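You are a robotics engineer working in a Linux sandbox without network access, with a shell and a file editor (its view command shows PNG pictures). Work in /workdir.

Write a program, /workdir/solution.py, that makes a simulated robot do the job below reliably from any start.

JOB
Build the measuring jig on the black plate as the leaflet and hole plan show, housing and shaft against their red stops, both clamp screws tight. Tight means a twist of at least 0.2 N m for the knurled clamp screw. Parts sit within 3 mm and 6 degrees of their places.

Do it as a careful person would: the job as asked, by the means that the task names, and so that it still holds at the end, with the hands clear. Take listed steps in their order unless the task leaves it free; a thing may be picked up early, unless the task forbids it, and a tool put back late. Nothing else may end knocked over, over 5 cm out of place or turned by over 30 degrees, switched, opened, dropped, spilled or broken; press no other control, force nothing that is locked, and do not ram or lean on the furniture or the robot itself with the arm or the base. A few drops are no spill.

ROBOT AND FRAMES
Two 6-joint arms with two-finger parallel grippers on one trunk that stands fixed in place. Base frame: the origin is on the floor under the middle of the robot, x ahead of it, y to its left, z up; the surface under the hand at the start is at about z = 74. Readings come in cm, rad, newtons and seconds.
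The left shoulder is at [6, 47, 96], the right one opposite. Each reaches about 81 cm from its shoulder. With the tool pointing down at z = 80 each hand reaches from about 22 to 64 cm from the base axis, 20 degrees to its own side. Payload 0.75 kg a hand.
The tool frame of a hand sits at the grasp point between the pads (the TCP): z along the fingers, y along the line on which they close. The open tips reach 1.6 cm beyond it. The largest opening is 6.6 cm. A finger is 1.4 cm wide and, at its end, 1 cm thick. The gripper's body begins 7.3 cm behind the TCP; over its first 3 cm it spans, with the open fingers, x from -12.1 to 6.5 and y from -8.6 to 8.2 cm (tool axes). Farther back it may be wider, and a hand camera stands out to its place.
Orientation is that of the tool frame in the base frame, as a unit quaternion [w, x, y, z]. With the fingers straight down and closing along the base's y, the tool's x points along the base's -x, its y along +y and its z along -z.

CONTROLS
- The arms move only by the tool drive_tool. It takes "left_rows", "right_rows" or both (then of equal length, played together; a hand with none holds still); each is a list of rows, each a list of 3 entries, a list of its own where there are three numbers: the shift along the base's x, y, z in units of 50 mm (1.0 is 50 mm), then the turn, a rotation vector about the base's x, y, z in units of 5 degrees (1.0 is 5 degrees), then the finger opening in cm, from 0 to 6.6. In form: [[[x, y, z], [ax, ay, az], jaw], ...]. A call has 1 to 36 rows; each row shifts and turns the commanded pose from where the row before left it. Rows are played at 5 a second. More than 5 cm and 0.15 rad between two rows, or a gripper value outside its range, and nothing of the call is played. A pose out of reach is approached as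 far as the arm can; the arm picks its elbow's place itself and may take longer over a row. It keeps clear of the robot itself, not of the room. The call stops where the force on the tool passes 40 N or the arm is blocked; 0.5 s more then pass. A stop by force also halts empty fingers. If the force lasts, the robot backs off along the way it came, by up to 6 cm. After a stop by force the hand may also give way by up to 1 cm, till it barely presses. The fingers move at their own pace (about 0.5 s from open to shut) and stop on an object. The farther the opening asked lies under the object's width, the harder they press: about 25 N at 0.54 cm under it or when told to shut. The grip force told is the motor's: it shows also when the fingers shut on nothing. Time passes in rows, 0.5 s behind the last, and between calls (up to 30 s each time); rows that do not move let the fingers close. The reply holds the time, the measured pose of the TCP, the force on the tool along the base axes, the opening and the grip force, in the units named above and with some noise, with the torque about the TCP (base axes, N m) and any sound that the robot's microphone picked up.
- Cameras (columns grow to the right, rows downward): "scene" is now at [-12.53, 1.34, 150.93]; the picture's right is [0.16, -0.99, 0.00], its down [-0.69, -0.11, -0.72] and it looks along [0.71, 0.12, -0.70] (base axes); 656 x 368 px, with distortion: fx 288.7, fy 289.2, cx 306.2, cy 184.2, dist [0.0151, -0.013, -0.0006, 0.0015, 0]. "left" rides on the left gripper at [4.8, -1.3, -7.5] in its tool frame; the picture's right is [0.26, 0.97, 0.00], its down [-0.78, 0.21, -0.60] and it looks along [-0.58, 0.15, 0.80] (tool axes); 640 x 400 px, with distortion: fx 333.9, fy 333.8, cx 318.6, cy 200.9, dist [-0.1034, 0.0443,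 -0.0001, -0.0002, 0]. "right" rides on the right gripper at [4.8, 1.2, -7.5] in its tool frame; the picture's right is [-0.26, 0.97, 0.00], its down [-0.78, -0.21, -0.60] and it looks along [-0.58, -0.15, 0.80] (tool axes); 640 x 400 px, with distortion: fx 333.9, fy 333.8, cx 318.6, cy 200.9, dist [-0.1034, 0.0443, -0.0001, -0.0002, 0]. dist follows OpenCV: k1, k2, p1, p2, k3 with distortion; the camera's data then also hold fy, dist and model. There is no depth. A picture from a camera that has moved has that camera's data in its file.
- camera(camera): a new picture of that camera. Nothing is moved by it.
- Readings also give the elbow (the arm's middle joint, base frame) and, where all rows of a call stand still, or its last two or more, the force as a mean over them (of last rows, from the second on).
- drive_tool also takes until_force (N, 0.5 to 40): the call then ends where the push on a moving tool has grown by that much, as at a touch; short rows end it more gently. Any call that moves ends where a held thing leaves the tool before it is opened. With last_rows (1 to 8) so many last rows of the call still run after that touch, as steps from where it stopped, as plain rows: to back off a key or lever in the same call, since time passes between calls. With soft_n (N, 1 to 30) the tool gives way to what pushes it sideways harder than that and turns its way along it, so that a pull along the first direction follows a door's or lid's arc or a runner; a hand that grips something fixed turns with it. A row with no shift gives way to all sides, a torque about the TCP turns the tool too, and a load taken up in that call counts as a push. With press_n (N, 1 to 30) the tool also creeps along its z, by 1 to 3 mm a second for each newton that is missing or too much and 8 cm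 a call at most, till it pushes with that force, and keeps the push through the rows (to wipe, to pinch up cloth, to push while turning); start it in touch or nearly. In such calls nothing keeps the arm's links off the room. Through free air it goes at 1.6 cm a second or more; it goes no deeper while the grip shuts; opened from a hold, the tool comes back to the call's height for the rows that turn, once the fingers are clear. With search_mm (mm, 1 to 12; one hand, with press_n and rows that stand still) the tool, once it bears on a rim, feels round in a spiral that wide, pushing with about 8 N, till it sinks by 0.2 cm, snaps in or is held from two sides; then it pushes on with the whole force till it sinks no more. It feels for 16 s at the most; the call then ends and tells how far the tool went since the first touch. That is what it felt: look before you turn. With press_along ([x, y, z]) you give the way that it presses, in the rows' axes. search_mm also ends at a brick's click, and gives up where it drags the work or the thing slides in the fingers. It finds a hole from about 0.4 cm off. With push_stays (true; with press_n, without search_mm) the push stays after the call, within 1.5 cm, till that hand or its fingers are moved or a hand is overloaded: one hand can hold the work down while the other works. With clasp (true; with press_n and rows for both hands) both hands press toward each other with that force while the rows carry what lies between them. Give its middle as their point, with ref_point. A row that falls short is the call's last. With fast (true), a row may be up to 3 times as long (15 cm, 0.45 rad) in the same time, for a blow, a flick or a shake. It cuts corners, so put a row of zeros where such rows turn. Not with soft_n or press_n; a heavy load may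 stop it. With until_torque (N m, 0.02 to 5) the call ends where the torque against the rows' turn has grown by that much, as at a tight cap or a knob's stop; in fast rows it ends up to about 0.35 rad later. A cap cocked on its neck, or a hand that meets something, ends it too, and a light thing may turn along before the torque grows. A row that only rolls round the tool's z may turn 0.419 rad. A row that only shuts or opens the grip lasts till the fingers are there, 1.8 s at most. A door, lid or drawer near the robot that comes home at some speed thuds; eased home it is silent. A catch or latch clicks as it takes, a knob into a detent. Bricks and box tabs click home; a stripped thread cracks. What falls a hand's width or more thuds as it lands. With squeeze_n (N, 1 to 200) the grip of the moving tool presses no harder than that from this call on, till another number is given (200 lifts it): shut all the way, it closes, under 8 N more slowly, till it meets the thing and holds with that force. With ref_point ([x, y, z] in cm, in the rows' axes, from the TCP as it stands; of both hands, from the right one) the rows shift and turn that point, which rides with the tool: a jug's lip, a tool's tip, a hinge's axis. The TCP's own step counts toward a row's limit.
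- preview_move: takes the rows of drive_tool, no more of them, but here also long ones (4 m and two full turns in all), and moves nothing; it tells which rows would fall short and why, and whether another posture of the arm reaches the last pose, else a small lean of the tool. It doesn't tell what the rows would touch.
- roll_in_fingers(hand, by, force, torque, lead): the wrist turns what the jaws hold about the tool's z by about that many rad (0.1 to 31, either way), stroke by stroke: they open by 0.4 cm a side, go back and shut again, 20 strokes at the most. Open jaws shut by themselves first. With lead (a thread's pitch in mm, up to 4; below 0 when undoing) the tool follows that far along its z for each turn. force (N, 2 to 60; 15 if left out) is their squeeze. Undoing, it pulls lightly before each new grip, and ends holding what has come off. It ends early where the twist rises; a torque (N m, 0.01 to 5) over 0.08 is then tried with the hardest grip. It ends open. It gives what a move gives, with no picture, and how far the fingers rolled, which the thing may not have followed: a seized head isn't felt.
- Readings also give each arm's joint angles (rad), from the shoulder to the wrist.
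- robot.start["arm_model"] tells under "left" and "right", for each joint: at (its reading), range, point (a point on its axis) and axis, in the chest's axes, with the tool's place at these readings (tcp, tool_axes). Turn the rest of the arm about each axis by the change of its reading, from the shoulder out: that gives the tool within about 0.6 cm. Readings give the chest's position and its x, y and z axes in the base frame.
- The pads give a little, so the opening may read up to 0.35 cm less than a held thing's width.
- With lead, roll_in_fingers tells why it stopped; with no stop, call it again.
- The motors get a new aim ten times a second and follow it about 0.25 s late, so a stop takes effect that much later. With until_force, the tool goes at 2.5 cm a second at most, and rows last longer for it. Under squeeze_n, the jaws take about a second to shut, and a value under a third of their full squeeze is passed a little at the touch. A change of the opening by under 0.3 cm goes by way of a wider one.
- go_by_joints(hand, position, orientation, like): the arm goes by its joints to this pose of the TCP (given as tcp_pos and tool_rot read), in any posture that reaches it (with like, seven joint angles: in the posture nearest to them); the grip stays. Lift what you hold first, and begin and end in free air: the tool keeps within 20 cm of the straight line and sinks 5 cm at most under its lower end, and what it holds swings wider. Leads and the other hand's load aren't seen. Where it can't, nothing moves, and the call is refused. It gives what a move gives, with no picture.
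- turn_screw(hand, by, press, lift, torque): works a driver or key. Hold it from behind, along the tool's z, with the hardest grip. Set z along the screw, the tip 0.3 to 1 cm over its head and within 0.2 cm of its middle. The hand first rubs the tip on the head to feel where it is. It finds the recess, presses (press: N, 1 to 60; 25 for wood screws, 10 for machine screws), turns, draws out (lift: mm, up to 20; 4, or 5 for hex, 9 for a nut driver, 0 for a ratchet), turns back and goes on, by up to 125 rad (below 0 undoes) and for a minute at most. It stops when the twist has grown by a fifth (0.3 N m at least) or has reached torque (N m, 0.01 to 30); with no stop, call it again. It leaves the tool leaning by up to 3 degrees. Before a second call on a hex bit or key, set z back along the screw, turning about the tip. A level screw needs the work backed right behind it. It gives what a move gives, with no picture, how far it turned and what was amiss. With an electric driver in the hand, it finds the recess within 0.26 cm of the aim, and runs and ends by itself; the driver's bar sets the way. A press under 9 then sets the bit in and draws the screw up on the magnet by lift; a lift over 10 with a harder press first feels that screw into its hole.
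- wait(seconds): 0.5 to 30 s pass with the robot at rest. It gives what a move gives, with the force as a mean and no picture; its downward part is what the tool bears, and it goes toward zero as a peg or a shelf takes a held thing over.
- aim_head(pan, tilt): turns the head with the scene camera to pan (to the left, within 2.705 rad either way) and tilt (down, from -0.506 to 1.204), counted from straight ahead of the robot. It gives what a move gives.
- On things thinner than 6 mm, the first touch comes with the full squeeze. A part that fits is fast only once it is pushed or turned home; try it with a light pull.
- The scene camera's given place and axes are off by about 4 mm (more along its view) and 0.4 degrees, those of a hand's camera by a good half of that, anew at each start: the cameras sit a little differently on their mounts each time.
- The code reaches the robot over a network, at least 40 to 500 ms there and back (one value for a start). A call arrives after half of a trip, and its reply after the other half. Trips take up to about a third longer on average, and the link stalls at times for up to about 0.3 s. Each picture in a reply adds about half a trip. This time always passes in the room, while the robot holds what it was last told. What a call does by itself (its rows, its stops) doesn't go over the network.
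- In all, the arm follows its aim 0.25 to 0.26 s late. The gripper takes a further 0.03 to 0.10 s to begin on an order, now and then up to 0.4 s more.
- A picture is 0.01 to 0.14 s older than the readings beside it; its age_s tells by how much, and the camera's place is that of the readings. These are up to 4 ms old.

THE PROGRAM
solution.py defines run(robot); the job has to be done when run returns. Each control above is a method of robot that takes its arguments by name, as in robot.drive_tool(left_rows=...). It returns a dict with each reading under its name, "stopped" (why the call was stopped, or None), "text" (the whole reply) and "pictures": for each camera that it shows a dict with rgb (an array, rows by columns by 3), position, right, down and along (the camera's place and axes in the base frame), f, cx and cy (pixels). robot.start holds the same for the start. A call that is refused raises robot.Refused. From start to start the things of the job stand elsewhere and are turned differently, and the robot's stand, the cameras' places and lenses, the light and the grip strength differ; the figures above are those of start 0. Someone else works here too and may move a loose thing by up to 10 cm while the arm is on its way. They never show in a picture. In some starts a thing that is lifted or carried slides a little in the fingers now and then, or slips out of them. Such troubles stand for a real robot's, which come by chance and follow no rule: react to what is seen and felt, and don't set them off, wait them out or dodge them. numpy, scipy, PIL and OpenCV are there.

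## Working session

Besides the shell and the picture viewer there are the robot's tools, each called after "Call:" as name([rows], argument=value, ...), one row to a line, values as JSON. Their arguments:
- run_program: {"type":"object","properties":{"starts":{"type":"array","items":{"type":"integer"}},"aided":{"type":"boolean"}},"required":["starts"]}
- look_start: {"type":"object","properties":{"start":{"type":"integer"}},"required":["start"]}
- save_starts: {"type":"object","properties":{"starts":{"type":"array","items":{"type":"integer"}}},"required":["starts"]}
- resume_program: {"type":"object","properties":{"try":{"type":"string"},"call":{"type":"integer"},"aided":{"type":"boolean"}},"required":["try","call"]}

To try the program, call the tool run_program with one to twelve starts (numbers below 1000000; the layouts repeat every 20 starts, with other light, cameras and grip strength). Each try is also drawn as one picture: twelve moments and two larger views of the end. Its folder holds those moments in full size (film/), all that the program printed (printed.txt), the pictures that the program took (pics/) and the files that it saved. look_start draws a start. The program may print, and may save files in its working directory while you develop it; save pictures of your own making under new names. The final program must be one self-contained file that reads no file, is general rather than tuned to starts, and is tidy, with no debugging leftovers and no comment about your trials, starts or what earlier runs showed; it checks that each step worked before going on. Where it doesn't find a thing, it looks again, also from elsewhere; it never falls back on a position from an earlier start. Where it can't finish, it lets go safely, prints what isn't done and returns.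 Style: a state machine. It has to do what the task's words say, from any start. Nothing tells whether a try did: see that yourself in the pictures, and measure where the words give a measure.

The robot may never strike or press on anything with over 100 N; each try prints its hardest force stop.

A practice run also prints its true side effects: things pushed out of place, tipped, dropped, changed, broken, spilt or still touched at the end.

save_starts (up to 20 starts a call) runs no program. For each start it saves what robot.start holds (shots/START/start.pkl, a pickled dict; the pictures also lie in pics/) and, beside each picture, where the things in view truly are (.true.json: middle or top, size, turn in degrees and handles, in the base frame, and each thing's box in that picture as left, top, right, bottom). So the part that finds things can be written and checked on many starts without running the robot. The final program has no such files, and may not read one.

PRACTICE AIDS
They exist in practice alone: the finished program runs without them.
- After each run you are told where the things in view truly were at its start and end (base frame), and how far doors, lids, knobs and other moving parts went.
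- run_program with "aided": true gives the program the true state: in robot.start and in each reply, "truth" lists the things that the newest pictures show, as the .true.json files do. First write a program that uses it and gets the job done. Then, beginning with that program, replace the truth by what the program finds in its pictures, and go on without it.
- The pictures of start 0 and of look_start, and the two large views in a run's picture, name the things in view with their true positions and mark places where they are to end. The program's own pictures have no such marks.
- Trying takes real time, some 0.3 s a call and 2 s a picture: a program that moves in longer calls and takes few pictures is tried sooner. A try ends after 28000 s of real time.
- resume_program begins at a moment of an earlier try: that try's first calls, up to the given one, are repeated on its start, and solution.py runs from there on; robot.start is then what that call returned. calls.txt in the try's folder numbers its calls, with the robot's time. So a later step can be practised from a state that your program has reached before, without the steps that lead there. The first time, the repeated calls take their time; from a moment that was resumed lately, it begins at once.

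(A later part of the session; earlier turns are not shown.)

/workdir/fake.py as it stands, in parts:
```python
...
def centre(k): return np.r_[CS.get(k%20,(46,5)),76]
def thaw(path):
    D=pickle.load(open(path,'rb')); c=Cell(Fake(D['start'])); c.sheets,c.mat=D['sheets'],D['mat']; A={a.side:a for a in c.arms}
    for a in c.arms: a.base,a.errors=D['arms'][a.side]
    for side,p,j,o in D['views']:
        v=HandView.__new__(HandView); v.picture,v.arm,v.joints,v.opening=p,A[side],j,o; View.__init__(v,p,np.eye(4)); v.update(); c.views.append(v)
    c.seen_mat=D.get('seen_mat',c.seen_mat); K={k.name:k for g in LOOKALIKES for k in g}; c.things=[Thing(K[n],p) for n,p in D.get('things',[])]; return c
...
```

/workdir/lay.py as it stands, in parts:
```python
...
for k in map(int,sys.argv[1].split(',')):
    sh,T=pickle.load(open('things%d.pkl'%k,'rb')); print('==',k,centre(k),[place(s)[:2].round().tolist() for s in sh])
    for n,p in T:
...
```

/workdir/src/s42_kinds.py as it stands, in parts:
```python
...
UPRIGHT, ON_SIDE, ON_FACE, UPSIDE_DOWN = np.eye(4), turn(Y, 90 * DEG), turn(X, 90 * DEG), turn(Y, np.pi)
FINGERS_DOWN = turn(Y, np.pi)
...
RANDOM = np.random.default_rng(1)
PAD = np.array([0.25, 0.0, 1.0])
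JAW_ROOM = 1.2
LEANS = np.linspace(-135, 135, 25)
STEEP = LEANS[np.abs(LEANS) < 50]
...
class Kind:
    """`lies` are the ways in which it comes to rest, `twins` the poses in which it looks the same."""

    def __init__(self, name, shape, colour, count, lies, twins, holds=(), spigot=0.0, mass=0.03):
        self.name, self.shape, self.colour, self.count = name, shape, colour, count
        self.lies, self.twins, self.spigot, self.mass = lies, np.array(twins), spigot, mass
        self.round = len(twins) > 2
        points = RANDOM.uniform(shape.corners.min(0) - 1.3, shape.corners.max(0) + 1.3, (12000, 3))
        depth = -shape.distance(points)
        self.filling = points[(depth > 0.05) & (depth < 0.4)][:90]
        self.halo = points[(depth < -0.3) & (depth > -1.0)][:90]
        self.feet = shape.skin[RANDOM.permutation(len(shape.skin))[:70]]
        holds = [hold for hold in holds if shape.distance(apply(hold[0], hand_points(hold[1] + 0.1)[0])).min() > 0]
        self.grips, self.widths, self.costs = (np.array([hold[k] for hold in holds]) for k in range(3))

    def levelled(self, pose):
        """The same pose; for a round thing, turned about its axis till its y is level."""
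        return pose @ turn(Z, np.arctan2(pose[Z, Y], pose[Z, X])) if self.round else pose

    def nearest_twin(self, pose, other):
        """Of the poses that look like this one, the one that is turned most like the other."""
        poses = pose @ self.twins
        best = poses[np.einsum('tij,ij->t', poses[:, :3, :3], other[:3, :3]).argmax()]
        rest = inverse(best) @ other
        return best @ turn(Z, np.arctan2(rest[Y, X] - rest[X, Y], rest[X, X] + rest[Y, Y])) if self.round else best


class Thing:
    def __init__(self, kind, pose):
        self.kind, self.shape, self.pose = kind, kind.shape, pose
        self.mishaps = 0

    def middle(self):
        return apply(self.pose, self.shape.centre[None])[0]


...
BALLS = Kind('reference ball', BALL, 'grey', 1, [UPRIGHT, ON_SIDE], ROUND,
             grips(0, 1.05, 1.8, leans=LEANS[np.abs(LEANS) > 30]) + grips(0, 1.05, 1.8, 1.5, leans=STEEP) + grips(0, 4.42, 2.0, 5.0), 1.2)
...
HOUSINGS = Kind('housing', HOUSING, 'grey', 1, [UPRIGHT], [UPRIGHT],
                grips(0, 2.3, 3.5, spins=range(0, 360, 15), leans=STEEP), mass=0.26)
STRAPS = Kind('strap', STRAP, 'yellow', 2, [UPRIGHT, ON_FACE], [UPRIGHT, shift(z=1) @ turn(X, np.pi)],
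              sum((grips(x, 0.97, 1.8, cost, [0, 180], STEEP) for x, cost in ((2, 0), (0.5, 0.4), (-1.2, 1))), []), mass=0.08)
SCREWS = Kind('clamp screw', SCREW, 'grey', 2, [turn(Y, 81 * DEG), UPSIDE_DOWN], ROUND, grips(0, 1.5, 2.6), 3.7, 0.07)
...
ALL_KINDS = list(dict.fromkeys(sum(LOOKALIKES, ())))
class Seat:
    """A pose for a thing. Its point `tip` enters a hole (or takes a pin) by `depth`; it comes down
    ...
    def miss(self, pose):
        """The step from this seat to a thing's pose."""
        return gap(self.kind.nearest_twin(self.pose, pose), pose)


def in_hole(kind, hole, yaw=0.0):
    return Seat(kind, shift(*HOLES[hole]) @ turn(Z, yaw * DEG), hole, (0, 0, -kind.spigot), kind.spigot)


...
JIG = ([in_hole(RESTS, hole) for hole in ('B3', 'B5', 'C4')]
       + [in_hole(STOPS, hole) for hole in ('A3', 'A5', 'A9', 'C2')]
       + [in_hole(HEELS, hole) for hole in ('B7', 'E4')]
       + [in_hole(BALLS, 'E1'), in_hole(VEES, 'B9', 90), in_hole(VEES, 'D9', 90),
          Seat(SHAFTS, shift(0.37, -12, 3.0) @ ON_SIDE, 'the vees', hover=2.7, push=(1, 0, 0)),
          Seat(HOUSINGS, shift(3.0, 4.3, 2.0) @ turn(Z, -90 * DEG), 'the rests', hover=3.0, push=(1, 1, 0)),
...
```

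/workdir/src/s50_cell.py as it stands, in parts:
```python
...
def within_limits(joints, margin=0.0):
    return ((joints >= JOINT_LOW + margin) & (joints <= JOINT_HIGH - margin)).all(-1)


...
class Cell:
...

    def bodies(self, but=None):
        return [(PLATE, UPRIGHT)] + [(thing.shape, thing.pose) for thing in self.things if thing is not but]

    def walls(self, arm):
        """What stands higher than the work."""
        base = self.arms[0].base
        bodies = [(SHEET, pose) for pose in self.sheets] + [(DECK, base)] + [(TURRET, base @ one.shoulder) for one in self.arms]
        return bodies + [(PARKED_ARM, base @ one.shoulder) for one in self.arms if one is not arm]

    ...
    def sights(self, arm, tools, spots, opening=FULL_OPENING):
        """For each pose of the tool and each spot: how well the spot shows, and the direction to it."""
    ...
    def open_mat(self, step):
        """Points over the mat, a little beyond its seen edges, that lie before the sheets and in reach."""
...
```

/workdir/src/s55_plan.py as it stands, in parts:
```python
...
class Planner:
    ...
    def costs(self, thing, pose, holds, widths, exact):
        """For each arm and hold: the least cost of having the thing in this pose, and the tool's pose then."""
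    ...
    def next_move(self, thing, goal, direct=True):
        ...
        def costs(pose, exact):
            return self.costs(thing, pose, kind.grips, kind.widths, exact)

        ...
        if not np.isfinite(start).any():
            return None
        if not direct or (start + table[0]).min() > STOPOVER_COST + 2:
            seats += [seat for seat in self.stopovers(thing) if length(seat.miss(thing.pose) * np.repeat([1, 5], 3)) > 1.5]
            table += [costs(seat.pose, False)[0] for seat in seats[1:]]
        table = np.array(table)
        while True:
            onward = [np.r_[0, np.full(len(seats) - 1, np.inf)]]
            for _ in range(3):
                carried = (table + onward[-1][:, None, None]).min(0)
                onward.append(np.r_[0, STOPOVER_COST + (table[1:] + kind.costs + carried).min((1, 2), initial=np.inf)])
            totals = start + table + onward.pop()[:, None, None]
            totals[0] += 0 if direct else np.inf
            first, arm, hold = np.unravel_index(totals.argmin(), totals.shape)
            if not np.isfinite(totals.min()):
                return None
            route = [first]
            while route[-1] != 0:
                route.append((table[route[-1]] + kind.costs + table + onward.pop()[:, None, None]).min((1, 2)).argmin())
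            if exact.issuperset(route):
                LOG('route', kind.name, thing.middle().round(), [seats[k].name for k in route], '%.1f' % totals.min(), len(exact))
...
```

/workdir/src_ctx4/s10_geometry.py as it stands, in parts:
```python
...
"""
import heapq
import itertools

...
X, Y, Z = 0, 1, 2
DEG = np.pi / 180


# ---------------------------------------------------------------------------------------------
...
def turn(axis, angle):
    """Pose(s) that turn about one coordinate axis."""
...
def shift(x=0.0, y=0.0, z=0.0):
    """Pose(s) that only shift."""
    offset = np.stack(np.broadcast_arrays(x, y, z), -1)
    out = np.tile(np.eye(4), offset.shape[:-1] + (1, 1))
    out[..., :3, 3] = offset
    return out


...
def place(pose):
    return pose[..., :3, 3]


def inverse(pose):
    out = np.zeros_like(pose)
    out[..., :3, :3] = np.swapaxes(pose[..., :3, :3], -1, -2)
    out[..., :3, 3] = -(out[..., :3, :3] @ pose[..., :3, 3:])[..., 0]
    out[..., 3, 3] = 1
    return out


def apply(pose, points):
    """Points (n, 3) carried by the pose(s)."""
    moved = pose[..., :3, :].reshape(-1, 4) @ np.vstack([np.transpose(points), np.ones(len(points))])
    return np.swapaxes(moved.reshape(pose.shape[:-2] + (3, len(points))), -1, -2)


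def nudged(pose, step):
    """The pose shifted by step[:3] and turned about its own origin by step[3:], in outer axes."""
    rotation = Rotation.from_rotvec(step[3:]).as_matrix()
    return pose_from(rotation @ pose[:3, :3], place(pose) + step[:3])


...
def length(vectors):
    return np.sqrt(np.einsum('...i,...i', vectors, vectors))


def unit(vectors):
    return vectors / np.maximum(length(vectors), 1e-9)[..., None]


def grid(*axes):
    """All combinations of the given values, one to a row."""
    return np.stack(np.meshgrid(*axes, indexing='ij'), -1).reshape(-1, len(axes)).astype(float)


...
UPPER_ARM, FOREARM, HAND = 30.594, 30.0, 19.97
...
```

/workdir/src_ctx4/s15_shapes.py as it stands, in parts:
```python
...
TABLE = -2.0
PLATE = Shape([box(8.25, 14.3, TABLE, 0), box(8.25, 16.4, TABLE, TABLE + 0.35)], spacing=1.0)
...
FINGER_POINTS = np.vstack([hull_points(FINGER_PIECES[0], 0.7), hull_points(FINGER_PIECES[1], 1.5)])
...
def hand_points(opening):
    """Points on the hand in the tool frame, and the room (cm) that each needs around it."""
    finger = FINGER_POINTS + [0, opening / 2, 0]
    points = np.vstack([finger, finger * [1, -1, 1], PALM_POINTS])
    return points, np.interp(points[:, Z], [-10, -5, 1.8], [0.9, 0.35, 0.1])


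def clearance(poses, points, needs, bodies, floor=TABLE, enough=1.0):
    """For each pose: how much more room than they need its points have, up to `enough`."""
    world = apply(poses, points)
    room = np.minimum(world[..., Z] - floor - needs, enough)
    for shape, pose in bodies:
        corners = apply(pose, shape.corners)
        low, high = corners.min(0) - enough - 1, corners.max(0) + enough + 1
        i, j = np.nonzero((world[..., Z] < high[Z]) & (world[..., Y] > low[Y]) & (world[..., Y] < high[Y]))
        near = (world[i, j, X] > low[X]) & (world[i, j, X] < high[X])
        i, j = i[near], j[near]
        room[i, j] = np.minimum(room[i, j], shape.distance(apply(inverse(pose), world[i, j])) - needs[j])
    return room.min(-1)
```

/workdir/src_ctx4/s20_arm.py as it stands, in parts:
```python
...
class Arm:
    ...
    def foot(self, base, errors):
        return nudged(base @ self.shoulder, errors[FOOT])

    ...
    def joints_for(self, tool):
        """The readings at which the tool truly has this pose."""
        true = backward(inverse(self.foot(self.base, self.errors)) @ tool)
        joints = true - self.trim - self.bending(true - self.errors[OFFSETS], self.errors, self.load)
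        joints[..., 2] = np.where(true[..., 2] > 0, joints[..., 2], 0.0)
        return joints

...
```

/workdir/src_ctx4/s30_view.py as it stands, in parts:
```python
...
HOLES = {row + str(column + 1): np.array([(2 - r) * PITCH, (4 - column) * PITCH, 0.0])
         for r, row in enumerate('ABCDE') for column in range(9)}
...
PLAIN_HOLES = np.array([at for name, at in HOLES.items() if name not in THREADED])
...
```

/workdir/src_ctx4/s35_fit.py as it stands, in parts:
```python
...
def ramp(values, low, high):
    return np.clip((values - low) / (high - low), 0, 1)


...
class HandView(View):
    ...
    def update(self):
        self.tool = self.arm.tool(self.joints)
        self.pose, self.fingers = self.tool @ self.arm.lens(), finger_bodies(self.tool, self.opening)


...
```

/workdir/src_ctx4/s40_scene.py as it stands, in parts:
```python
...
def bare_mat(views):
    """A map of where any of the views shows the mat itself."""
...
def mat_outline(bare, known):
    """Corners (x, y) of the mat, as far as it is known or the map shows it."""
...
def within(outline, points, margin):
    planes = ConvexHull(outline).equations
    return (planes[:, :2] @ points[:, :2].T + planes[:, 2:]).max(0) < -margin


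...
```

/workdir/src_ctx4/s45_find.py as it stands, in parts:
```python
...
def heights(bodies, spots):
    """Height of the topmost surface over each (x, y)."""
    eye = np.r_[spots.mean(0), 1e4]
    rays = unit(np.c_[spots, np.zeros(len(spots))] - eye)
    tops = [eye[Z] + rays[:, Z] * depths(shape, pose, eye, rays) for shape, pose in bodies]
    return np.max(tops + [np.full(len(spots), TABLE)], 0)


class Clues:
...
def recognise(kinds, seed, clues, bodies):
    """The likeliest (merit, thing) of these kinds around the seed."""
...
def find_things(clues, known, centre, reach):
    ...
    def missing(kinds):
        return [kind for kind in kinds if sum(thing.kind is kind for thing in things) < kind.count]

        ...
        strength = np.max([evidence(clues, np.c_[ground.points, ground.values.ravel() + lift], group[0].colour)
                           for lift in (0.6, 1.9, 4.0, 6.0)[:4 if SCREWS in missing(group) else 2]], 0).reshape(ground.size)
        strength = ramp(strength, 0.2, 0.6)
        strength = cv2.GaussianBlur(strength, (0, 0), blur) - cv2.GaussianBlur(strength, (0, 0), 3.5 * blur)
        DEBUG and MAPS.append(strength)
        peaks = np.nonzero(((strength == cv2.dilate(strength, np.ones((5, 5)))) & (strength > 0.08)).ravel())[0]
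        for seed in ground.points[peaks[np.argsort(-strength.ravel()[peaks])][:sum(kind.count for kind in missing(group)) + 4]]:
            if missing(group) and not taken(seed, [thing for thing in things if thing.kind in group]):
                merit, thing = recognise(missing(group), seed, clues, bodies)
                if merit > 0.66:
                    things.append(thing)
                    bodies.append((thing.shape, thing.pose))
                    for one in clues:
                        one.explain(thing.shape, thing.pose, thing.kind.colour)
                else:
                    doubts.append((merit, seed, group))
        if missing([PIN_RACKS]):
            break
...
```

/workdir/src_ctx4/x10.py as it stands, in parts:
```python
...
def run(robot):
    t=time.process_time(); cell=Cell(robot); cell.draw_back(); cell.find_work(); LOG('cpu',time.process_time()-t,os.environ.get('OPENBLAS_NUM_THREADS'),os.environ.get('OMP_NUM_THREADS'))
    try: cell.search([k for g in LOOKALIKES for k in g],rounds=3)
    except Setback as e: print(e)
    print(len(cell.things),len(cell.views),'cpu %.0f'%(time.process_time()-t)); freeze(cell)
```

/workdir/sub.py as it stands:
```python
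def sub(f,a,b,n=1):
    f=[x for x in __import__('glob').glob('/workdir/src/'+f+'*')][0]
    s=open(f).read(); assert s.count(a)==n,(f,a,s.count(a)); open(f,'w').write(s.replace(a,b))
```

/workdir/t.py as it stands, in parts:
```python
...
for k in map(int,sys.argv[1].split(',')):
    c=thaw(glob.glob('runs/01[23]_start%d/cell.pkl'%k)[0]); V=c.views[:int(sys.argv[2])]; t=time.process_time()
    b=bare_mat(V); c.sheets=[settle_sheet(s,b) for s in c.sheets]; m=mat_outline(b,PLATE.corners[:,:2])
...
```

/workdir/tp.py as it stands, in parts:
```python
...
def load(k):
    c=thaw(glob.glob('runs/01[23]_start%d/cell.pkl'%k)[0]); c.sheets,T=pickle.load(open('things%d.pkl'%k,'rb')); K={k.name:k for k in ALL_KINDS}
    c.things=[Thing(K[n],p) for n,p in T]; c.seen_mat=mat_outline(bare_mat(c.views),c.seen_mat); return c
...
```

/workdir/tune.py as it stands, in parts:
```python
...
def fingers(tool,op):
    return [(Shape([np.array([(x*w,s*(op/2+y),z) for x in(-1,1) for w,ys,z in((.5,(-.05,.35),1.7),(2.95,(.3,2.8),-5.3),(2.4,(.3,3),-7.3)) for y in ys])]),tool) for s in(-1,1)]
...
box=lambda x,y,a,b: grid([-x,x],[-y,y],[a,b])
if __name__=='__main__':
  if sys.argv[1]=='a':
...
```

```bash
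cd /workdir; export OPENBLAS_NUM_THREADS=1; python3 - <<'E'
from sub import sub
sub('s45',"""                merit, thing = recognise(missing(group), seed, clues, bodies)
""","""                for _ in range(3):
                    merit, thing = recognise(missing(group), seed, clues, bodies)
                    if not 0.3 < merit < 0.66 or thing.shape.radius < 5.3:
                        break
""")
E
(python3 t.py 2 22; python3 tp.py 2,0,1,3,6,7 > a.txt 2>&1 &  python3 tp.py 10,11,12,16,17,18 > b.txt 2>&1; wait; cat a.txt b.txt)
```

```text
2 21 cpu 26 [] [('stop pin', 'red stop pin', array([ 0.06,  0.23, -0.24])), 'screw[ 13. -34.] 85', 'screw[  3. -31.] 81'] []
== 2 [56 -5]
  rest>B3 l 4.2 44d 45d;  rest>B5 r 2.4 33c 34c;  rest> mat l 10.6 16c  0c;  rest>C4 l 4.9 45c 45d;  stop>A3 l 5.1 45d 45d;  stop>E2 l 9.8 22c 22c;  stop>A5 r 4.2 45d 45d;  stop>E3 l 7.6 22c 22c;  stop>A9 r 1.7 34d 34d;  stop>C2 l 1.7 23c 22c;  heel>B7 r 2.1 34c 34c;  heel>E4 l 1.6 21c 23c;  refer>E1 l 2.1 34d 34d;  vee>E3 l 9.2 22d 23d;  vee>B9 r 2.4 23c 23c;  NO ROUTE vee block D9 [(array([11. , 18.3, -1.3]), array([0., 1., 0.]))]
  shaft>vees r 0.8 11d 11d;  housi>ests r 4.3 45c 45c;  NO ROUTE strap B6 [(array([-14.5, -11.8,  -1.5]), array([0., 0., 1.])), (array([ 16.5, -42.1,  -1.6]), array([ 0., -0.,  1.]))]
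  NO ROUTE strap D4 [(array([ 16.5, -42.1,  -1.6]), array([ 0., -0.,  1.]))]
  screw>B6 r 2.7 36c 45d;  screw> mat r 11.3 31c 31c;  screw>D4 r 2.5 47c 34d;
  moves 20 cpu 46
== 0 [46  5]
  rest>B3 l 0.2  1d  0c;  rest>B5 l 0.8 11c 11c;  rest>C4 l 0.3  1d  0c;  stop>A3 l 0.2 11d 11d;  stop>A5 l 0.7 22d 22d;  stop>A9 l 4.3 45d 45d;  stop>C2 l 0.0  0d  0c;  heel>B7 r 0.9 23c 23c;  heel>E4 l 0.1  1c  0c;  refer>E1 l 1.9  0d  0c;  vee>E7 l 6.0 11d 11d;  vee>B9 r 0.6 11d 11d;  vee>D9 l 2.3 23d 22d;  shaft>vees r 1.4 11c 11c;  housi>ests r 4.5 45d 45d;  strap>B6 r 3.0 23d 23d;  strap> mat r 11.9  3c  0c;  strap>D4 l 5.2 45c 45c;  screw>B6 r 3.0 47c 34d;  screw> mat r 7.8  3c  2c;  screw>D4 r 2.4 47c 34d;
  moves 21 cpu 47
== 1 [46  5]
  rest>B3 l 0.3  1d  0c;  rest>B5 l 0.9 11c 11c;  rest>C4 l 1.1 11c 11c;  stop>A3 l 0.2 11d 11d;  stop>A5 l 0.7 22d 22d;  stop>A9 l 4.2 45d 45d;  stop>C2 l 0.0  0c  0c;  heel>B7 l 1.1 22c 23c;  heel>E4 l 0.2 11d 11d;  refer>E1 l 2.1 11d 11d;  vee>B9 r 2.4 34d 34d;  NO ROUTE vee block D9 [(array([12.4, -2.5, -0.6]), array([ 1., -0., -0.]))]
  shaft>vees r 0.6 11d 11d;  housi>ests r 4.8 45c 45c;  strap>B6 l 2.4 23d 22d;  NO ROUTE strap D4 [(array([13.2,  2.9, -1.5]), array([0., 0., 1.]))]
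  screw>B6 r 2.7 48c 34d;  screw>D4 r 3.7 24c 56d;
  moves 16 cpu 28
== 3 [41  0]
  rest>B3 l 0.6  1d  0c;  rest>B5 l 1.1 22d 23d;  rest>C4 l 4.5 45c 45d;  stop>A3 l 0.2 10d 11d;  stop>A5 l 0.8 23c 23c;  stop>A9 l 4.6 46d 45d;  stop>C2 l 0.0  1c  0c;  heel>B7 r 0.7 11c 11c;  heel>E4 l 0.0  0d  0c;  refer>E1 l 1.9  0d  0c;  vee>E6 l 5.8 11c 11c;  vee>B9 r 0.2  0c  0c;  vee>D9 l 3.6 34c 34c;  shaft>vees r 0.7  4d  0c;  housi>ests r 1.9 22d 23d;  strap>B6 r 2.1  2d  0c;  NO ROUTE strap D4 [(array([19.8, -3.5, -1.6]), array([-0.,  0.,  1.]))]
  screw> mat r 7.4  2d  2d;  screw>B6 r 2.4 47c 34d;  screw> mat r 7.4  3c  2c;  screw>D4 r 2.3 47c 34d;
  moves 20 cpu 50
== 6 [51  0]
  rest>B3 l 1.2 23c 22c;  rest>B5 l 2.2 35d 34d;  rest>C4 l 1.1 21c 23c;  stop>A3 l 1.5 34d 34d;  stop>A5 l 3.1 34c 34c;  stop>E5 l 6.4 22c 23c;  stop>A9 r 0.7 23d 23d;  stop>C2 l 0.3 11c 11c;  heel>B7 l 4.4 44d 45d;  heel>E4 l 0.7 22c 22c;  refer>E1 l 7.0 32d 56c;  vee>E6 l 7.2 23c 22c;  vee>B9 r 0.8 11c 11c;  none vee block
  shaft>vees r 0.4  3d 11d;  housi>ests r 2.9 33c 34c;  strap>B6 r 2.9 22d 22d;  NO ROUTE strap D4 [(array([13.9, -7. , -1.6]), array([ 0., -0.,  1.]))]
  screw>B6 r 3.3 26c 56d;  screw> mat r 7.5  2d  2d;  screw>D4 r 2.3 47c 34d;
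  moves 19 cpu 27
== 7 [46  5]
  rest>B3 l 0.6 11d 11d;  rest>B5 l 1.7 21c 23c;  rest> mat l 9.7  1c  0c;  rest>C4 l 4.1 45c 45d;  stop>A3 l 0.2 11d 11d;  stop>A5 l 0.7 22d 23d;  stop>A9 l 4.2 45d 45d;  stop>C2 l 0.0  0d  0c;  heel>B7 l 1.1 23c 23c;  heel>E4 l 0.2 12d 11d;  refer>E1 l 8.7 45d 45d;  vee>E8 l 7.3 23d 23d;  vee>B9 r 0.6 11d 11d;  vee> mat l 12.7  1d  0c;  vee>D9 r 6.3 45c 45d;  shaft>vees r 0.6 11d 11d;  housi>ests r 5.0 45c 45c;  strap>B6 r 2.3 22d 22d;  NO ROUTE strap D4 [(array([ 17.5, -12. ,  -1.5]), array([-0.,  0.,  1.]))]
  screw>B6 r 3.1 49c 34d;  none clamp screw

  moves 19 cpu 38
== 10 [56  0]
  rest>B3 l 2.0 32d 34d;  rest>B5 l 4.5 44c 45c;  rest>C4 l 2.2 33d 34d;  stop>A3 l 2.4 34d 34d;  stop>A5 l 5.5 45d 45d;  stop>E5 l 7.7 23c 22c;  stop>A9 r 1.7 34d 34d;  stop>C2 l 0.7 23c 23c;  heel>B7 r 2.1 35d 34d;  heel>E4 l 0.7 23c 23c;  refer>E1 l 10.5 44c 45d;  vee>E5 l 10.1 34d 34d;  vee>B9 r 2.3 34d 34d;  vee>E7 l 13.5 46c 45c;  vee>D9 r 1.2 23c 23c;  shaft>vees r 1.4 22d 22d;  NO ROUTE housing the rests [(array([-10.6, -29.9,  -0.6]), array([-0.,  0.,  1.]))]
  NO ROUTE strap B6 [(array([-12.3, -43.8,  -1.6]), array([ 0., -0.,  1.])), (array([-13.7, -12.5,  -1.6]), array([-0.,  0.,  1.]))]
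  NO ROUTE strap D4 [(array([-13.7, -12.5,  -1.6]), array([-0.,  0.,  1.]))]
  screw>B6 r 3.0 25c 56d;  NO ROUTE clamp screw D4 [(array([ 14.7, -28.4,  -1.2]), array([-1. , -0. ,  0.2]))]

  moves 17 cpu 32
== 11 [41 20]
  rest>B3 l 0.1  1d  0c;  rest>B5 l 0.1  2d  0c;  rest>C4 l 0.6 12d 11d;  stop>A3 l 0.0  0d  0c;  stop>A5 l 0.0  0d  0c;  stop>A9 l 0.2 11d 11d;  stop>C2 l 0.2 12d 11d;  heel>B7 l 0.1  2d  0c;  heel>E4 l 0.4  1c  0c;  refer>E1 l 2.1 12d 11d;  vee>B9 l 0.3  0c  0c;  vee>D9 l 0.6 11d 11d;  shaft>vees r 2.3 12d 19d;  housi>ests l 0.7 23c 22c;  strap>B6 l 2.4 22d 22d;  strap>D4 l 2.7 11d 11d;  screw>B6 r 6.1 29c 56d;  screw> mat l 10.1 20d 14d;  screw>D4 l 2.4 36c 45d;
  moves 19 cpu 43
== 12 [46  5]
  rest>B3 l 0.4  1d  0c;  rest>B5 l 2.7 33c 34c;  rest> mat l 12.5 22d 22d;  rest>C4 l 4.4 45c 45d;  stop>A3 l 0.2 11d 11d;  stop>A5 l 0.7 22d 23d;  stop>A9 l 4.2 45d 45d;  stop>C2 l 0.0  0c  0c;  heel>B7 r 0.5 15c 23c;  heel>E4 l 0.0  0d  0c;  refer>E1 l 2.1 11d 11d;  vee>D8 l 9.6 45d 45d;  vee>B9 r 0.5 11d 11d;  vee>E8 l 11.6 21d 56c;  vee>D9 r 0.3  0c  0c;  shaft>vees r 0.6 11d 11d;  housi>ests r 3.8 45d 45d;  strap> mat r 7.9  0d  0c;  strap>B6 r 2.2 23d 23d;  NO ROUTE strap D4 [(array([ 18.4, -26. ,  -1.6]), array([0., 0., 1.]))]
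  screw>B6 r 1.4 29d 34d;  screw>D4 r 4.0 25d 56c;
  moves 21 cpu 51
== 16 [36  5]
  rest>B3 l 0.1  1c  0c;  rest>B5 l 0.1  1c  0c;  rest>C4 l 0.4  1c  0c;  stop>A3 l 0.0  0c  0c;  stop>A5 l 0.1  0d  0c;  stop>A9 l 1.7 34d 34d;  stop>C2 l 0.2 11d 11d;  heel>B7 l 0.3 13d 11d;  heel>E4 l 0.3  2d  0c;  refer>E1 l 2.1 34d 34d;  vee>B9 l 4.8 34d 34d;  vee>D9 l 2.4 22d 22d;  shaft>vees r 0.4  0c  0c;  housi>ests r 2.1 22d 22d;  strap>B6 r 1.4  2c  0c;  NO ROUTE strap D4 [(array([ 19.1, -17.2,  -1.5]), array([ 0., -0.,  1.]))]
  screw>B6 r 3.8 35c 45d;  screw>D4 l 5.5 29c 56d;
  moves 17 cpu 50
== 17 [41 10]
  rest>B3 l 0.1  1c  0c;  rest>B5 l 0.1  1d  0c;  rest>C4 l 1.6 22d 23d;  stop>A3 l 0.0  1d  0c;  stop>A5 l 0.0  1d  0c;  stop>A9 l 1.2 21d 22d;  stop>C2 l 0.2 11d 11d;  heel>B7 l 0.2 12d 11d;  heel>E4 l 0.7 22d 23d;  refer>E1 l 2.1 34d 34d;  vee>B9 l 1.5 23d 23d;  vee>D9 l 0.7 12d 11d;  shaft>vees r 0.6 11d 11d;  housi>ests l 2.0 34d 34d;  strap>B6 r 3.0 23c 23c;  NO ROUTE strap D4 [(array([ 22.4, -16.6,  -1.6]), array([-0., -0.,  1.]))]
  screw>B6 r 3.2 26c 56d;  screw>D4 r 3.6 36c 45d;
  moves 17 cpu 33
== 18 [46  5]
  rest>B3 l 1.6 22c 23c;  rest> mat l 10.0  6d 11c;  rest>B5 l 4.2 45c 45d;  rest> mat l 10.6 11c 11c;  rest>C4 l 4.2 45c 45d;  stop>A3 l 0.3 11c 11c;  stop>A5 l 0.8 22c 23c;  stop>A9 l 4.2 45d 45d;  stop>C2 l 0.0  0d  0c;  heel>B7 l 1.4 23c 23c;  heel>E4 l 2.2 34c 34c;  refer>E1 l 1.9  0c  0c;  vee>E6 l 6.4 11c 11c;  vee>B9 r 0.8 11d 11d;  vee>D9 l 3.5 30d 45c;  shaft>vees r 0.6 11d 11d;  housi>ests r 4.5 45c 45c;  strap>B6 r 2.4 23d 23d;  strap> mat r 10.4  1c  0c;  strap>D4 l 5.0 45c 45c;  screw>B6 r 4.0 24c 56d;  screw> mat r 10.0 26d 20d;  screw>D4 r 2.3 47c 34d;
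  moves 23 cpu 49
```

```bash
cd /workdir; export OPENBLAS_NUM_THREADS=1; cat > tq.py <<'E'
from tp import *
# pickability of each thing: kinematic, with the initial scene, with the earlier jig parts placed
for k in map(int,sys.argv[1].split(',')):
    c=load(k); P=Planner(c); T0=list(c.things); print('==',k,centre(k)[:2])
    for th in T0:
        if not len(th.kind.grips): continue
        K=th.kind; f=lambda ex:(P.costs(th,th.pose,K.grips,K.widths,ex)[0]+K.costs).min()
        c.things=T0; a,b=f(False),f(True)
        last=max(i for i,s in enumerate(JIG) if s.kind is K); done=[s.kind for s in JIG[:last] if s.kind is not K]
        c.things=[t for t in T0 if t.kind not in done]+[Thing(s.kind,s.pose) for s in JIG[:last]]; d=f(True)
        if max(b,d)>5:
            ds=[length((th.middle()-place(x.base@x.shoulder))[:2]) for x in c.arms]; arm=c.arms[np.argmin(ds)]; r=th.middle()-place(arm.base@arm.shoulder)
            ax=th.pose[:3,0] if K in(STRAPS,HOUSINGS) else th.pose[:3,2]
            print('  %-14s'%K.name,th.middle().round(1),'z',th.pose[2,:3].round(1),'dist %.1f'%min(ds),'axis-radial %.0f'%(((np.arctan2(ax[1],ax[0])-np.arctan2(r[1],r[0]))/DEG+180)%360-180),'kin %.1f first %.1f late %.1f'%(a,b,d))
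    for i,s in enumerate(JIG):
        th=Thing(s.kind,s.pose); c.things=[t for t in T0 if not len(t.kind.grips)]+[Thing(q.kind,q.pose) for q in JIG[:i]]; K=s.kind
        a,b=[(P.costs(th,th.pose,K.grips,K.widths,ex)[0]+K.costs).min() for ex in(False,True)]
        if b>3: print('  SEAT',K.name,s.name,'kin %.1f exact %.1f'%(a,b))
E
(python3 tq.py 2,0,1,3,6,7 > a.txt 2>&1 &  python3 tq.py 10,11,12,16,17,18 > b.txt 2>&1; wait; cat a.txt b.txt)
```

```text
== 2 [56 -5]
  strap          [ 16.5 -42.1  -1.6] z [ 0. -0.  1.] dist 67.4 axis-radial 103 kin inf first inf late inf
  vee block      [11.  18.3 -1.3] z [0. 1. 0.] dist 69.7 axis-radial -44 kin inf first inf late inf
  SEAT stop pin A3 kin 3.4 exact 3.7
  SEAT strap B6 kin 3.6 exact 3.9
== 0 [46  5]
== 1 [46  5]
  strap          [13.2  2.9 -1.5] z [0. 0. 1.] dist 65.9 axis-radial -80 kin inf first inf late inf
  vee block      [12.4 -2.5 -0.6] z [ 1. -0. -0.] dist 68.8 axis-radial 53 kin inf first inf late inf
== 3 [41  0]
  strap          [19.8 -3.5 -1.6] z [-0.  0.  1.] dist 70.2 axis-radial -101 kin inf first inf late inf
== 6 [51  0]
  strap          [13.9 -7.  -1.6] z [ 0. -0.  1.] dist 70.8 axis-radial 104 kin inf first inf late inf
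== 7 [46  5]
  strap          [ 17.5 -12.   -1.5] z [-0.  0.  1.] dist 70.2 axis-radial 22 kin 3.1 first inf late inf
  reference ball [14.7 -3.   1.3] z [-0. -0.  1.] dist 70.6 axis-radial -175 kin 2.5 first 2.5 late 7.2
== 10 [56  0]
  vee block      [12.7 12.4  0.1] z [ 0. -0.  1.] dist 71.3 axis-radial -139 kin 3.8 first 5.2 late 5.2
  vee block      [12.2 28.5  0. ] z [-0.  0.  1.] dist 64.6 axis-radial 48 kin 1.4 first inf late 1.6
  clamp screw    [ 14.7 -28.4  -1.2] z [-1.  -0.   0.2] dist 67.0 axis-radial -90 kin inf first inf late inf
  SEAT stop pin A5 kin 3.5 exact 4.1
  SEAT strap B6 kin inf exact inf
== 11 [41 20]
== 12 [46  5]
  strap          [ 18.4 -26.   -1.6] z [0. 0. 1.] dist 64.0 axis-radial -137 kin 0.8 first inf late inf
== 16 [36  5]
  strap          [ 19.1 -17.2  -1.5] z [ 0. -0.  1.] dist 59.9 axis-radial 96 kin inf first inf late inf
== 17 [41 10]
  strap          [ 22.4 -16.6  -1.6] z [-0. -0.  1.] dist 69.6 axis-radial -139 kin inf first inf late inf
== 18 [46  5]
```

```bash
cd /workdir; export OPENBLAS_NUM_THREADS=1
cat > src/s55_plan.py <<'E'


# ---------------------------------------------------------------------------------------------
# Planning: which arm takes a thing how, and where it is set down on the way if need be
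# ---------------------------------------------------------------------------------------------

STEEPEST_LEAN, STEEPEST_JAWS = 62 * DEG, 35 * DEG
STOPOVER_COST = 5.0

Move = collections.namedtuple('Move', 'cost thing arm tool hold width seat')
Sweep = collections.namedtuple('Sweep', 'cost thing arm start end')


def backed_off(tools, distance):
    """Poses on the way in and out: midway between straight up and back along the fingers."""
    return moved(tools, distance * unit(UP - tools[..., :3, Z]))


def wrists(arm, tools):
    """Where the wrist is for these poses, counted from the shoulder."""
    return place(tools) - HAND * tools[:, :3, Z] - place(arm.foot(arm.base, arm.errors))


def strain(arm, tools):
    """How awkward these poses are for the arm; infinite where it cannot take them and rise from them."""
    costs, wrist = np.full(len(tools), np.inf), wrists(arm, tools)
    index = np.nonzero((length(wrist) < 59.5) & (length(wrist + 9.5 * UP) < 59.9) & (length(wrist[:, :2]) > 14)
                       & (-tools[:, Z, Z] > np.cos(STEEPEST_LEAN)) & (np.abs(tools[:, Z, Y]) < np.sin(STEEPEST_JAWS)))[0]
    joints = arm.joints_for(tools[index])
    _, _, bend, roll, pitch, spin = joints.T
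    costs[index] = np.where(within_limits(joints, 0.07), 0, np.inf) + (
        (np.arccos(np.clip(-tools[index, Z, Z], -1, 1)) / 0.7) ** 2 + 8 * tools[index, Z, Y] ** 2 + 0.3 * roll ** 2
        + 1.5 * ramp(-bend, -0.85, -0.4) + ramp(-pitch, -0.65, -0.3) + ramp(pitch, 1.85, 2.05) + ramp(np.abs(spin), 2.6, 2.9))
    return costs


def bodies_of(things):
    return [(PLATE, UPRIGHT)] + [(thing.shape, thing.pose) for thing in things]


def distance_to(bodies, points):
    return np.min([shape.distance(apply(inverse(pose), points)) for shape, pose in bodies] + [np.full(len(points), np.inf)], 0)


class Planner:
    """Plans for one thing among the others, which are those of the cell unless they are given."""

    def __init__(self, cell, thing, others=None):
        self.cell, self.thing, self.kind = cell, thing, thing.kind
        self.others = [other for other in (cell.things if others is None else others) if other is not thing]
        self.obstacles = bodies_of(self.others) + cell.walls(None)[:-2]
        self.open_holes = PLAIN_HOLES[heights(bodies_of(self.others), PLAIN_HOLES[:, :2]) < 0.1]

    def crowding(self, pose, tools, openings):
        """How tight it is for the hand at these poses, and on its ways in and out, with the thing in that pose."""
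        around = [body for body in self.obstacles if distance_to([body], place(pose)[None])[0] < 28]
        room = np.full(len(tools), 0.4)
        for opening in np.unique(openings):
            points, needs = hand_points(opening)
            for way, itself in [(tools, 0), (backed_off(tools, 1.5), 1), (backed_off(tools, 3.2), 1),
                                (backed_off(tools, 5), 1), (moved(tools, 2 * UP), 0), (moved(tools, 4.5 * UP), 0)]:
                index = np.nonzero((openings == opening) & (room > 0))[0]
                if len(index):
                    room[index] = np.minimum(room[index], clearance(
                        way[index], points, needs, around + [(self.kind.shape, pose)] * itself, enough=0.4))
        return np.where(room > 0, 1.5 * (1 - room / 0.4) ** 2, np.inf)

    def blindness(self, arm, pose, tools):
        """A cost for seeing few of the plate's rings from just above these poses."""
        if not len(tools) or length(PLAIN_HOLES[:, :2] - place(pose)[:2]).min() > 3:
            return 0.0
        return 1.2 * np.exp(-self.cell.sights(arm, moved(tools, 3 * UP), self.open_holes, 2.0)[0].sum(1) / 4)

    def tools(self, pose, holds):
        """The tool's poses for each hold and each of the thing's stances in this pose."""
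        return self.kind.levelled(pose) @ self.kind.stances @ holds[:, None]

    def costs(self, pose, exact=True, holds=None, widths=None):
        """For each arm and hold: the least cost of having the thing in this pose, and the tool's pose then."""
        holds, widths = (self.kind.holds, self.kind.widths) if holds is None else (holds, widths)
        tools = self.tools(pose, holds)
        flat = tools.reshape(-1, 4, 4)
        costs = np.array([strain(arm, flat) for arm in self.cell.arms])
        if exact:
            index = np.nonzero(np.isfinite(costs).any(0))[0]
            costs[:, index] += self.crowding(pose, flat[index], np.repeat(widths + JAW_ROOM, tools.shape[1])[index])
            for arm, own in zip(self.cell.arms, costs):
                own[np.isfinite(own)] += self.blindness(arm, pose, flat[np.isfinite(own)])
        costs = costs.reshape((-1,) + tools.shape[:2]) + self.kind.stance_costs
        return costs.min(2), tools[np.arange(len(holds)), costs.argmin(2)]

    def grasp_cost(self, pose):
        return (self.costs(pose)[0] + self.kind.hold_costs).min()

    def seat_costs(self, seat, exact):
        loose = [(other.shape, other.pose) for other in self.others if other.seat is None and other.kind.loose]
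        blocked = exact and distance_to(loose, apply(seat.pose, self.kind.shape.skin)).min() < 0.5
        return self.costs(seat.pose, exact)[0] + (np.inf if blocked else 0.0)

    def free_spots(self, count):
        """Places on the mat with room for the thing: some between the arms, some near it."""
        spots, radius = self.cell.open_mat(2.0), self.kind.shape.radius
        spots = spots[(distance_to(self.obstacles, spots) > radius + 1.5) & within(self.cell.seen_mat, spots, radius + 2)
                      & ((spots[:, X] < 0) | (np.abs(spots[:, Y]) > 30))]
        reaches = np.array([length(spots - place(arm.base @ arm.shoulder)) for arm in self.cell.arms])
        prices = np.array([reaches.max(0), length(spots - self.thing.middle()) + 2 * np.abs(reaches.min(0) - 46)])
        prices -= 1.5 * np.minimum(distance_to(self.obstacles, spots), radius + 5)
        chosen = []
        for k in range(min(count, len(spots))):
            chosen.append(spots[prices[k % 2].argmin()])
            prices += 100 * (length(spots - chosen[-1]) < 7)
        return np.reshape(chosen, (-1, 3)) * [1, 1, 0] + TABLE * UP

    def stopovers(self):
        """Seats in which the thing can wait: in spare holes of the plate, or lying on the mat."""
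        kind, seats = self.kind, []
        if kind.spigot and kind is not SCREWS:
            taken = bodies_of(self.others)[1:] + [(seat.kind.shape, seat.pose) for seat in JIG]
            seats += [in_hole(kind, name, yaw) for name, hole in HOLES.items() for yaw in range(0, 1 if kind.round else 180, 30)
                      if distance_to(taken, hole + np.arange(0.5, 5)[:, None] * UP).min() > 1.55]
        for spot, lie in itertools.product(self.free_spots(6), kind.lies if kind.spigot else kind.lies[:1]):
            if not kind.spigot or abs(lie[Z, Z]) < 0.5:
                lying = lie @ shift(*-kind.shape.centre)
                lying = shift(z=-apply(lying, kind.shape.corners)[:, Z].min()) @ lying
                seats += [Seat(kind, shift(*spot) @ turn(Z, yaw * DEG) @ lying, 'the mat') for yaw in range(0, 360, 30)]
        return [seat for seat in seats if length(seat.miss(self.thing.pose) * np.repeat([1, 5], 3)) > 1.5]

    def first_move(self, goal, direct=True):
        """The first move on the best route to the goal, or None. Unless the route is to be direct, the
        thing will wait at its first stopover, and it does not matter what is in the way of the goal now."""
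        kind = self.kind
        start, tools = self.costs(self.thing.pose)
        start = start + kind.hold_costs
        seats, table, exact = [goal], [self.seat_costs(goal, direct)], {0}
        if not np.isfinite(start).any() or not np.isfinite(table[0]).any():
            return None
        if not direct or (start + table[0]).min() > STOPOVER_COST + 2:
            seats += self.stopovers()
            table += [self.seat_costs(seat, False) for seat in seats[1:]]
        table = np.array(table)
        while True:
            onward = [np.r_[0, np.full(len(seats) - 1, np.inf)]]
            for _ in range(3):
                carried = (table + onward[-1][:, None, None]).min(0)
                onward.append(np.r_[0, STOPOVER_COST + (table[1:] + kind.hold_costs + carried).min((1, 2), initial=np.inf)])
            totals = start + table + onward.pop()[:, None, None]
            totals[0] += 0 if direct else np.inf
            first, arm, hold = np.unravel_index(totals.argmin(), totals.shape)
            if not np.isfinite(totals.min()):
                return None
            route = [first]
            while route[-1] != 0:
                route.append((table[route[-1]] + kind.hold_costs + table + onward.pop()[:, None, None]).min((1, 2)).argmin())
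            if exact.issuperset(route):
                return Move(totals.min(), self.thing, self.cell.arms[arm], tools[arm, hold], kind.holds[hold],
                            kind.widths[hold], seats[first])
            for k in set(route) - exact:
                table[k] = self.seat_costs(seats[k], True)
            exact.update(route)

    def outcomes(self):
        """Ways to push the lying thing by one of its ends: where, which way, how far, and its pose then."""
        pose, middle = self.thing.pose, self.thing.middle()
        spread = (apply(pose, self.kind.shape.skin) - middle) * [1, 1, 0]
        axis = np.linalg.svd(spread - spread.mean(0), full_matrices=False)[2][0]
        half = np.abs(spread @ axis).max()
        for end, angle, share in itertools.product((-half, half), (60, 90, 120, -60, -90, -120), (0.6, 1.0, 1.4)):
            way, distance = turn(Z, angle * DEG)[:3, :3] @ axis, share * max(half, 3)
            spot, pivot = middle + 0.65 * end * axis, middle - 0.5 * end * axis
            before, after = spot - pivot, spot + distance * way - pivot
            yield spot, way, distance, (shift(*(spot + distance * way)) @ turn(Z, np.arctan2(np.cross(before, after)[Z], before @ after))
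                                        @ shift(*-spot) @ pose)

    def stroke(self, arm, spot, way, distance):
        """The easiest (cost, start, end) of the shut fingers for such a push."""
        points, needs = hand_points(0.0)
        away = spot - place(arm.base @ arm.shoulder)
        angles = grid([-25, 0, 25], np.arange(0, 52, 7), [0, 45, -45, 90, -90, 160, -160]) * DEG
        tools = (turn(Z, np.arctan2(away[Y], away[X]) + angles[:, 0]) @ turn(Y, -angles[:, 1]) @ FINGERS_DOWN
                 @ turn(Z, angles[:, 2]) @ shift(*-PAD) @ shift(z=-0.8))
        floor = max(apply(self.thing.pose, self.kind.shape.corners)[:, Z].min(), TABLE)
        starts = moved(tools, spot * [1, 1, 0] + (floor + 0.25 - apply(tools, FINGER_POINTS)[..., Z].min(1))[:, None] * UP)
        for _ in range(16):
            touching = clearance(starts, points[::2], 0.4, [(self.kind.shape, self.thing.pose)], 2 * TABLE) < 0
            starts[touching] = moved(starts[touching], -0.35 * way)
        ends = moved(starts, (distance + 0.5) * way)
        costs = strain(arm, starts) + strain(arm, ends)
        for tools in (starts, moved(starts, distance / 2 * way), ends, moved(starts, 3 * UP), moved(ends, 3 * UP)):
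            index = np.nonzero(np.isfinite(costs))[0]
            costs[index] += np.where(clearance(tools[index], points, needs, self.obstacles) > 0, 0, np.inf)
        return costs.min(), starts[costs.argmin()], ends[costs.argmin()]

    def sweep(self):
        """A push with the fingertips that brings a thing that cannot be taken nearer to that, or None."""
        def stretch(pose):
            tools = self.tools(pose, self.kind.holds).reshape(-1, 4, 4)
            tools = tools[(tools[:, Z, Z] < -0.75) & (np.abs(tools[:, Z, Y]) < 0.3)]
            return min(length(wrists(arm, tools)).min(initial=99) for arm in self.cell.arms)

        raised = shift(z=0.4)
        outcomes = [outcome for outcome in self.outcomes()
                    if distance_to(self.obstacles, apply(raised @ outcome[3], self.kind.shape.skin)).min() > 0.3]
        sweeps = []
        for spot, way, distance, after in sorted(outcomes, key=lambda outcome: stretch(outcome[3])):
            for arm in self.cell.arms:
                cost, start, end = self.stroke(arm, spot, way, distance)
                if np.isfinite(cost):
                    cost = 0.3 * cost + min(self.grasp_cost(after), 10) + 0.5 * stretch(after) + RANDOM.uniform(0, self.thing.mishaps)
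                    sweeps.append(Sweep(cost, self.thing, arm, start, end))
            if len(sweeps) >= 6:
                break
        return min(sweeps, key=lambda sweep: sweep.cost, default=None)
E
python3 - <<'E'
from sub import sub
sub('s10',"import heapq\nimport itertools","import collections\nimport itertools")
sub('s10',"DEG = np.pi / 180\n","DEG = np.pi / 180\nUP = np.array([0.0, 0.0, 1.0])\n")
sub('s10',"def nudged(pose, step):",'''def moved(pose, offset):
    """The pose(s) shifted along the outer axes."""
    return shift(*np.moveaxis(offset, -1, 0)) @ pose


def nudged(pose, step):''')
sub('s15',"room[i, j] = np.minimum(room[i, j], shape.distance(apply(inverse(pose), world[i, j])) - needs[j])","room[i, j] = np.minimum(room[i, j], shape.distance(apply(inverse(pose), world[i, j])) - needs[j])")
sub('s15',"    world = apply(poses, points)\n","    world, needs = apply(poses, points), np.broadcast_to(needs, len(points))\n")
sub('s42',"spigot=0.0, mass=0.03):","spigot=0.0, mass=0.03, askew=()):")
sub('s42','''"""`lies` are the ways in which it comes to rest, `twins` the poses in which it looks the same."""''','''"""`lies` are the ways in which it comes to rest, `twins` the poses in which it looks the same.
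    Its `stances` are the twins and, at a cost, poses `askew` from which it rights itself."""''')
sub('s42',"        self.round = len(twins) > 2\n","""        self.round, self.loose = len(twins) > 2, len(holds) > 0
        self.stances = np.vstack([self.twins] + [self.twins @ pose for pose in askew])
        self.stance_costs = np.where(np.arange(len(self.stances)) < len(twins), 0.0, 2.5)
""")
sub('s42',"self.grips, self.widths, self.costs = ","self.holds, self.widths, self.hold_costs = ")
sub('s42',"self.mishaps = 0","self.seat, self.mishaps = None, 0")
sub('s42',"class Thing:\n",'class Thing:\n    """`seat` is the place in the jig that it has been put in, if any."""\n\n')
sub('s42',"for x, cost in ((2, 0), (0.5, 0.4), (-1.2, 1))), []), mass=0.08)","for x, cost in ((2, 0), (3.1, 0.5), (0, 0.7), (-2.2, 1.5))), []),\n              mass=0.08, askew=shift(z=0.5) @ turn(X, [-0.1, 0.1]) @ shift(z=-0.5))")
sub('s42',"LEANS = np.linspace(-135, 135, 25)","LEANS = np.union1d(np.linspace(-135, 135, 25), [-39.5, 39.5])")
sub('s50','''    def bodies(self, but=None):
        return [(PLATE, UPRIGHT)] + [(thing.shape, thing.pose) for thing in self.things if thing is not but]''','''    def bodies(self, but=None):
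        return bodies_of(thing for thing in self.things if thing is not but)''')
E
cat > src/s70_job.py <<'E'


# ---------------------------------------------------------------------------------------------
# The job
# ---------------------------------------------------------------------------------------------

class Foreman:
    """Decides what is to be moved next."""

    def __init__(self, cell):
        self.cell, self.checked = cell, {}

    def loose(self):
        return [thing for thing in self.cell.things if thing.kind.loose and thing.seat is None]

    def open_seats(self):
        return [seat for seat in JIG if all(thing.seat is not seat for thing in self.cell.things)]

    def aside(self, thing):
        """A move that takes the thing to where it can wait, or else a sweep that helps toward that."""
        planner = Planner(self.cell, thing)
        seat = next(seat for seat in self.open_seats() if seat.kind is thing.kind)
        return planner.first_move(seat, direct=False) or planner.sweep()

    def early_move(self):
        """Bring out a thing that the jig would stand in the way of by the time that it is needed."""
        for thing in self.loose():
            if self.checked.get(thing) is not thing.pose and thing.mishaps < 4:
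                seats = self.open_seats()
                before = seats[:max(k for k, seat in enumerate(seats) if seat.kind is thing.kind)]
                gone = {seat.kind for seat in before} - {thing.kind}
                then = [other for other in self.cell.things if other.seat or other.kind not in gone]
                plain = Planner(self.cell, thing, then).grasp_cost(thing.pose)
                later = Planner(self.cell, thing, then + [Thing(seat.kind, seat.pose) for seat in before]).grasp_cost(thing.pose)
                move = self.aside(thing) if later > 5 and later >= plain + 1 else None
                if move:
                    return move
                self.checked[thing] = thing.pose

    def next_move(self, seat):
        """A move toward filling the seat: with a thing for it, or with one that is in the way."""
        things = [thing for thing in self.loose() if thing.kind is seat.kind]
        moves = list(filter(None, (Planner(self.cell, thing).first_move(seat) for thing in things)))
        if moves:
            return min(moves, key=lambda move: move.cost + 3 * move.thing.mishaps)
        for thing in things:
            nearness = {other: min(length(other.middle() - at) for at in (thing.middle(), place(seat.pose)))
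                        for other in self.loose() if other is not thing}
            near = sorted((other for other in nearness if nearness[other] < 14), key=nearness.get)[:4]
            for count in range(1, len(near) + 1):
                if Planner(self.cell, thing, [other for other in self.cell.things if other not in near[:count]]).first_move(seat):
                    move = self.aside(near[count - 1])
                    if move:
                        return move
        return next(filter(None, (Planner(self.cell, thing).sweep() for thing in things)), None)
E
cat > tp.py <<'E'
from fake import *
import dv
def load(k):
    c=thaw(glob.glob('runs/01[23]_start%d/cell.pkl'%k)[0]); c.sheets,T=pickle.load(open('things%d.pkl'%k,'rb')); K={k.name:k for k in ALL_KINDS}
    c.things=[Thing(K[n],p) for n,p in T]; c.seen_mat=mat_outline(bare_mat(c.views),c.seen_mat); return c
tl=lambda T:'%3.0f%s'%(np.arccos(min(1,-T[2,2]))/DEG,'c' if T[2,0]<0 else 'd')
nm=lambda K:K.name.split()[0 if K not in(SCREWS,BALLS) else 1][:5]
if __name__=='__main__':
  for k in map(int,sys.argv[1].split(',')):
    c=load(k); F=Foreman(c); t=time.process_time(); print('==',k,centre(k)[:2]); n=0
    while F.open_seats() and n<40:
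        seat=F.open_seats()[0]; m=F.early_move(); n+=1
        if m: print(' early',end='')
        m=m or F.next_move(seat)
        if m is None:
            C=[th for th in F.loose() if th.kind is seat.kind]; print(' NO ROUTE',seat.kind.name,seat.name,[th.middle().round(1) for th in C],end='')
            th=C[0] if C else Thing(seat.kind,seat.pose); th.pose,th.seat=seat.pose,seat; c.things=list(dict.fromkeys(c.things+[th])); continue
        th=m.thing
        if isinstance(m,Sweep):
            d=place(m.end)-place(m.start); o=min((o for o in Planner(c,th).outcomes() if length(o[1]*(o[2]+.5)-d)<1e-3),key=lambda o:length(o[0]-place(m.start)))
            print(' SWEEP',nm(th.kind),th.middle().round(1),m.arm.side[0],tl(m.start),d.round(1),'%.1f'%Planner(c,th).grasp_cost(o[3]),end=';'); th.pose=o[3]; continue
        T2=Planner(c,th).costs(m.seat.pose,True,m.hold[None],np.array([m.width]))[1][c.arms.index(m.arm),0]
        if m.cost>3.5 or m.seat is not seat: print(' %s>%s %s %.1f%s%s;'%(nm(th.kind),m.seat.name[-4:],m.arm.side[0],m.cost,tl(m.tool),tl(T2)),end='')
        th.pose=m.seat.pose; th.seat=seat if m.seat is seat else None
    print('\n  moves',n,'cpu %.0f'%(time.process_time()-t))
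E
(python3 tp.py 2,0,1,3,6,7 > a.txt 2>&1 &  python3 tp.py 10,11,12,16,17,18 > b.txt 2>&1; wait; cat a.txt b.txt)
```

```text
Still running in the background as job /tmp/bash_jobs.1000/c2f70da0f464 (pid 4508).
```

```bash
cd /workdir; cat a.txt b.txt; ps aux | grep tp.py | head
```

```text
agent     4541  0.0  0.0   4320  2660 ?        S    11:19   0:00 grep tp.py
```

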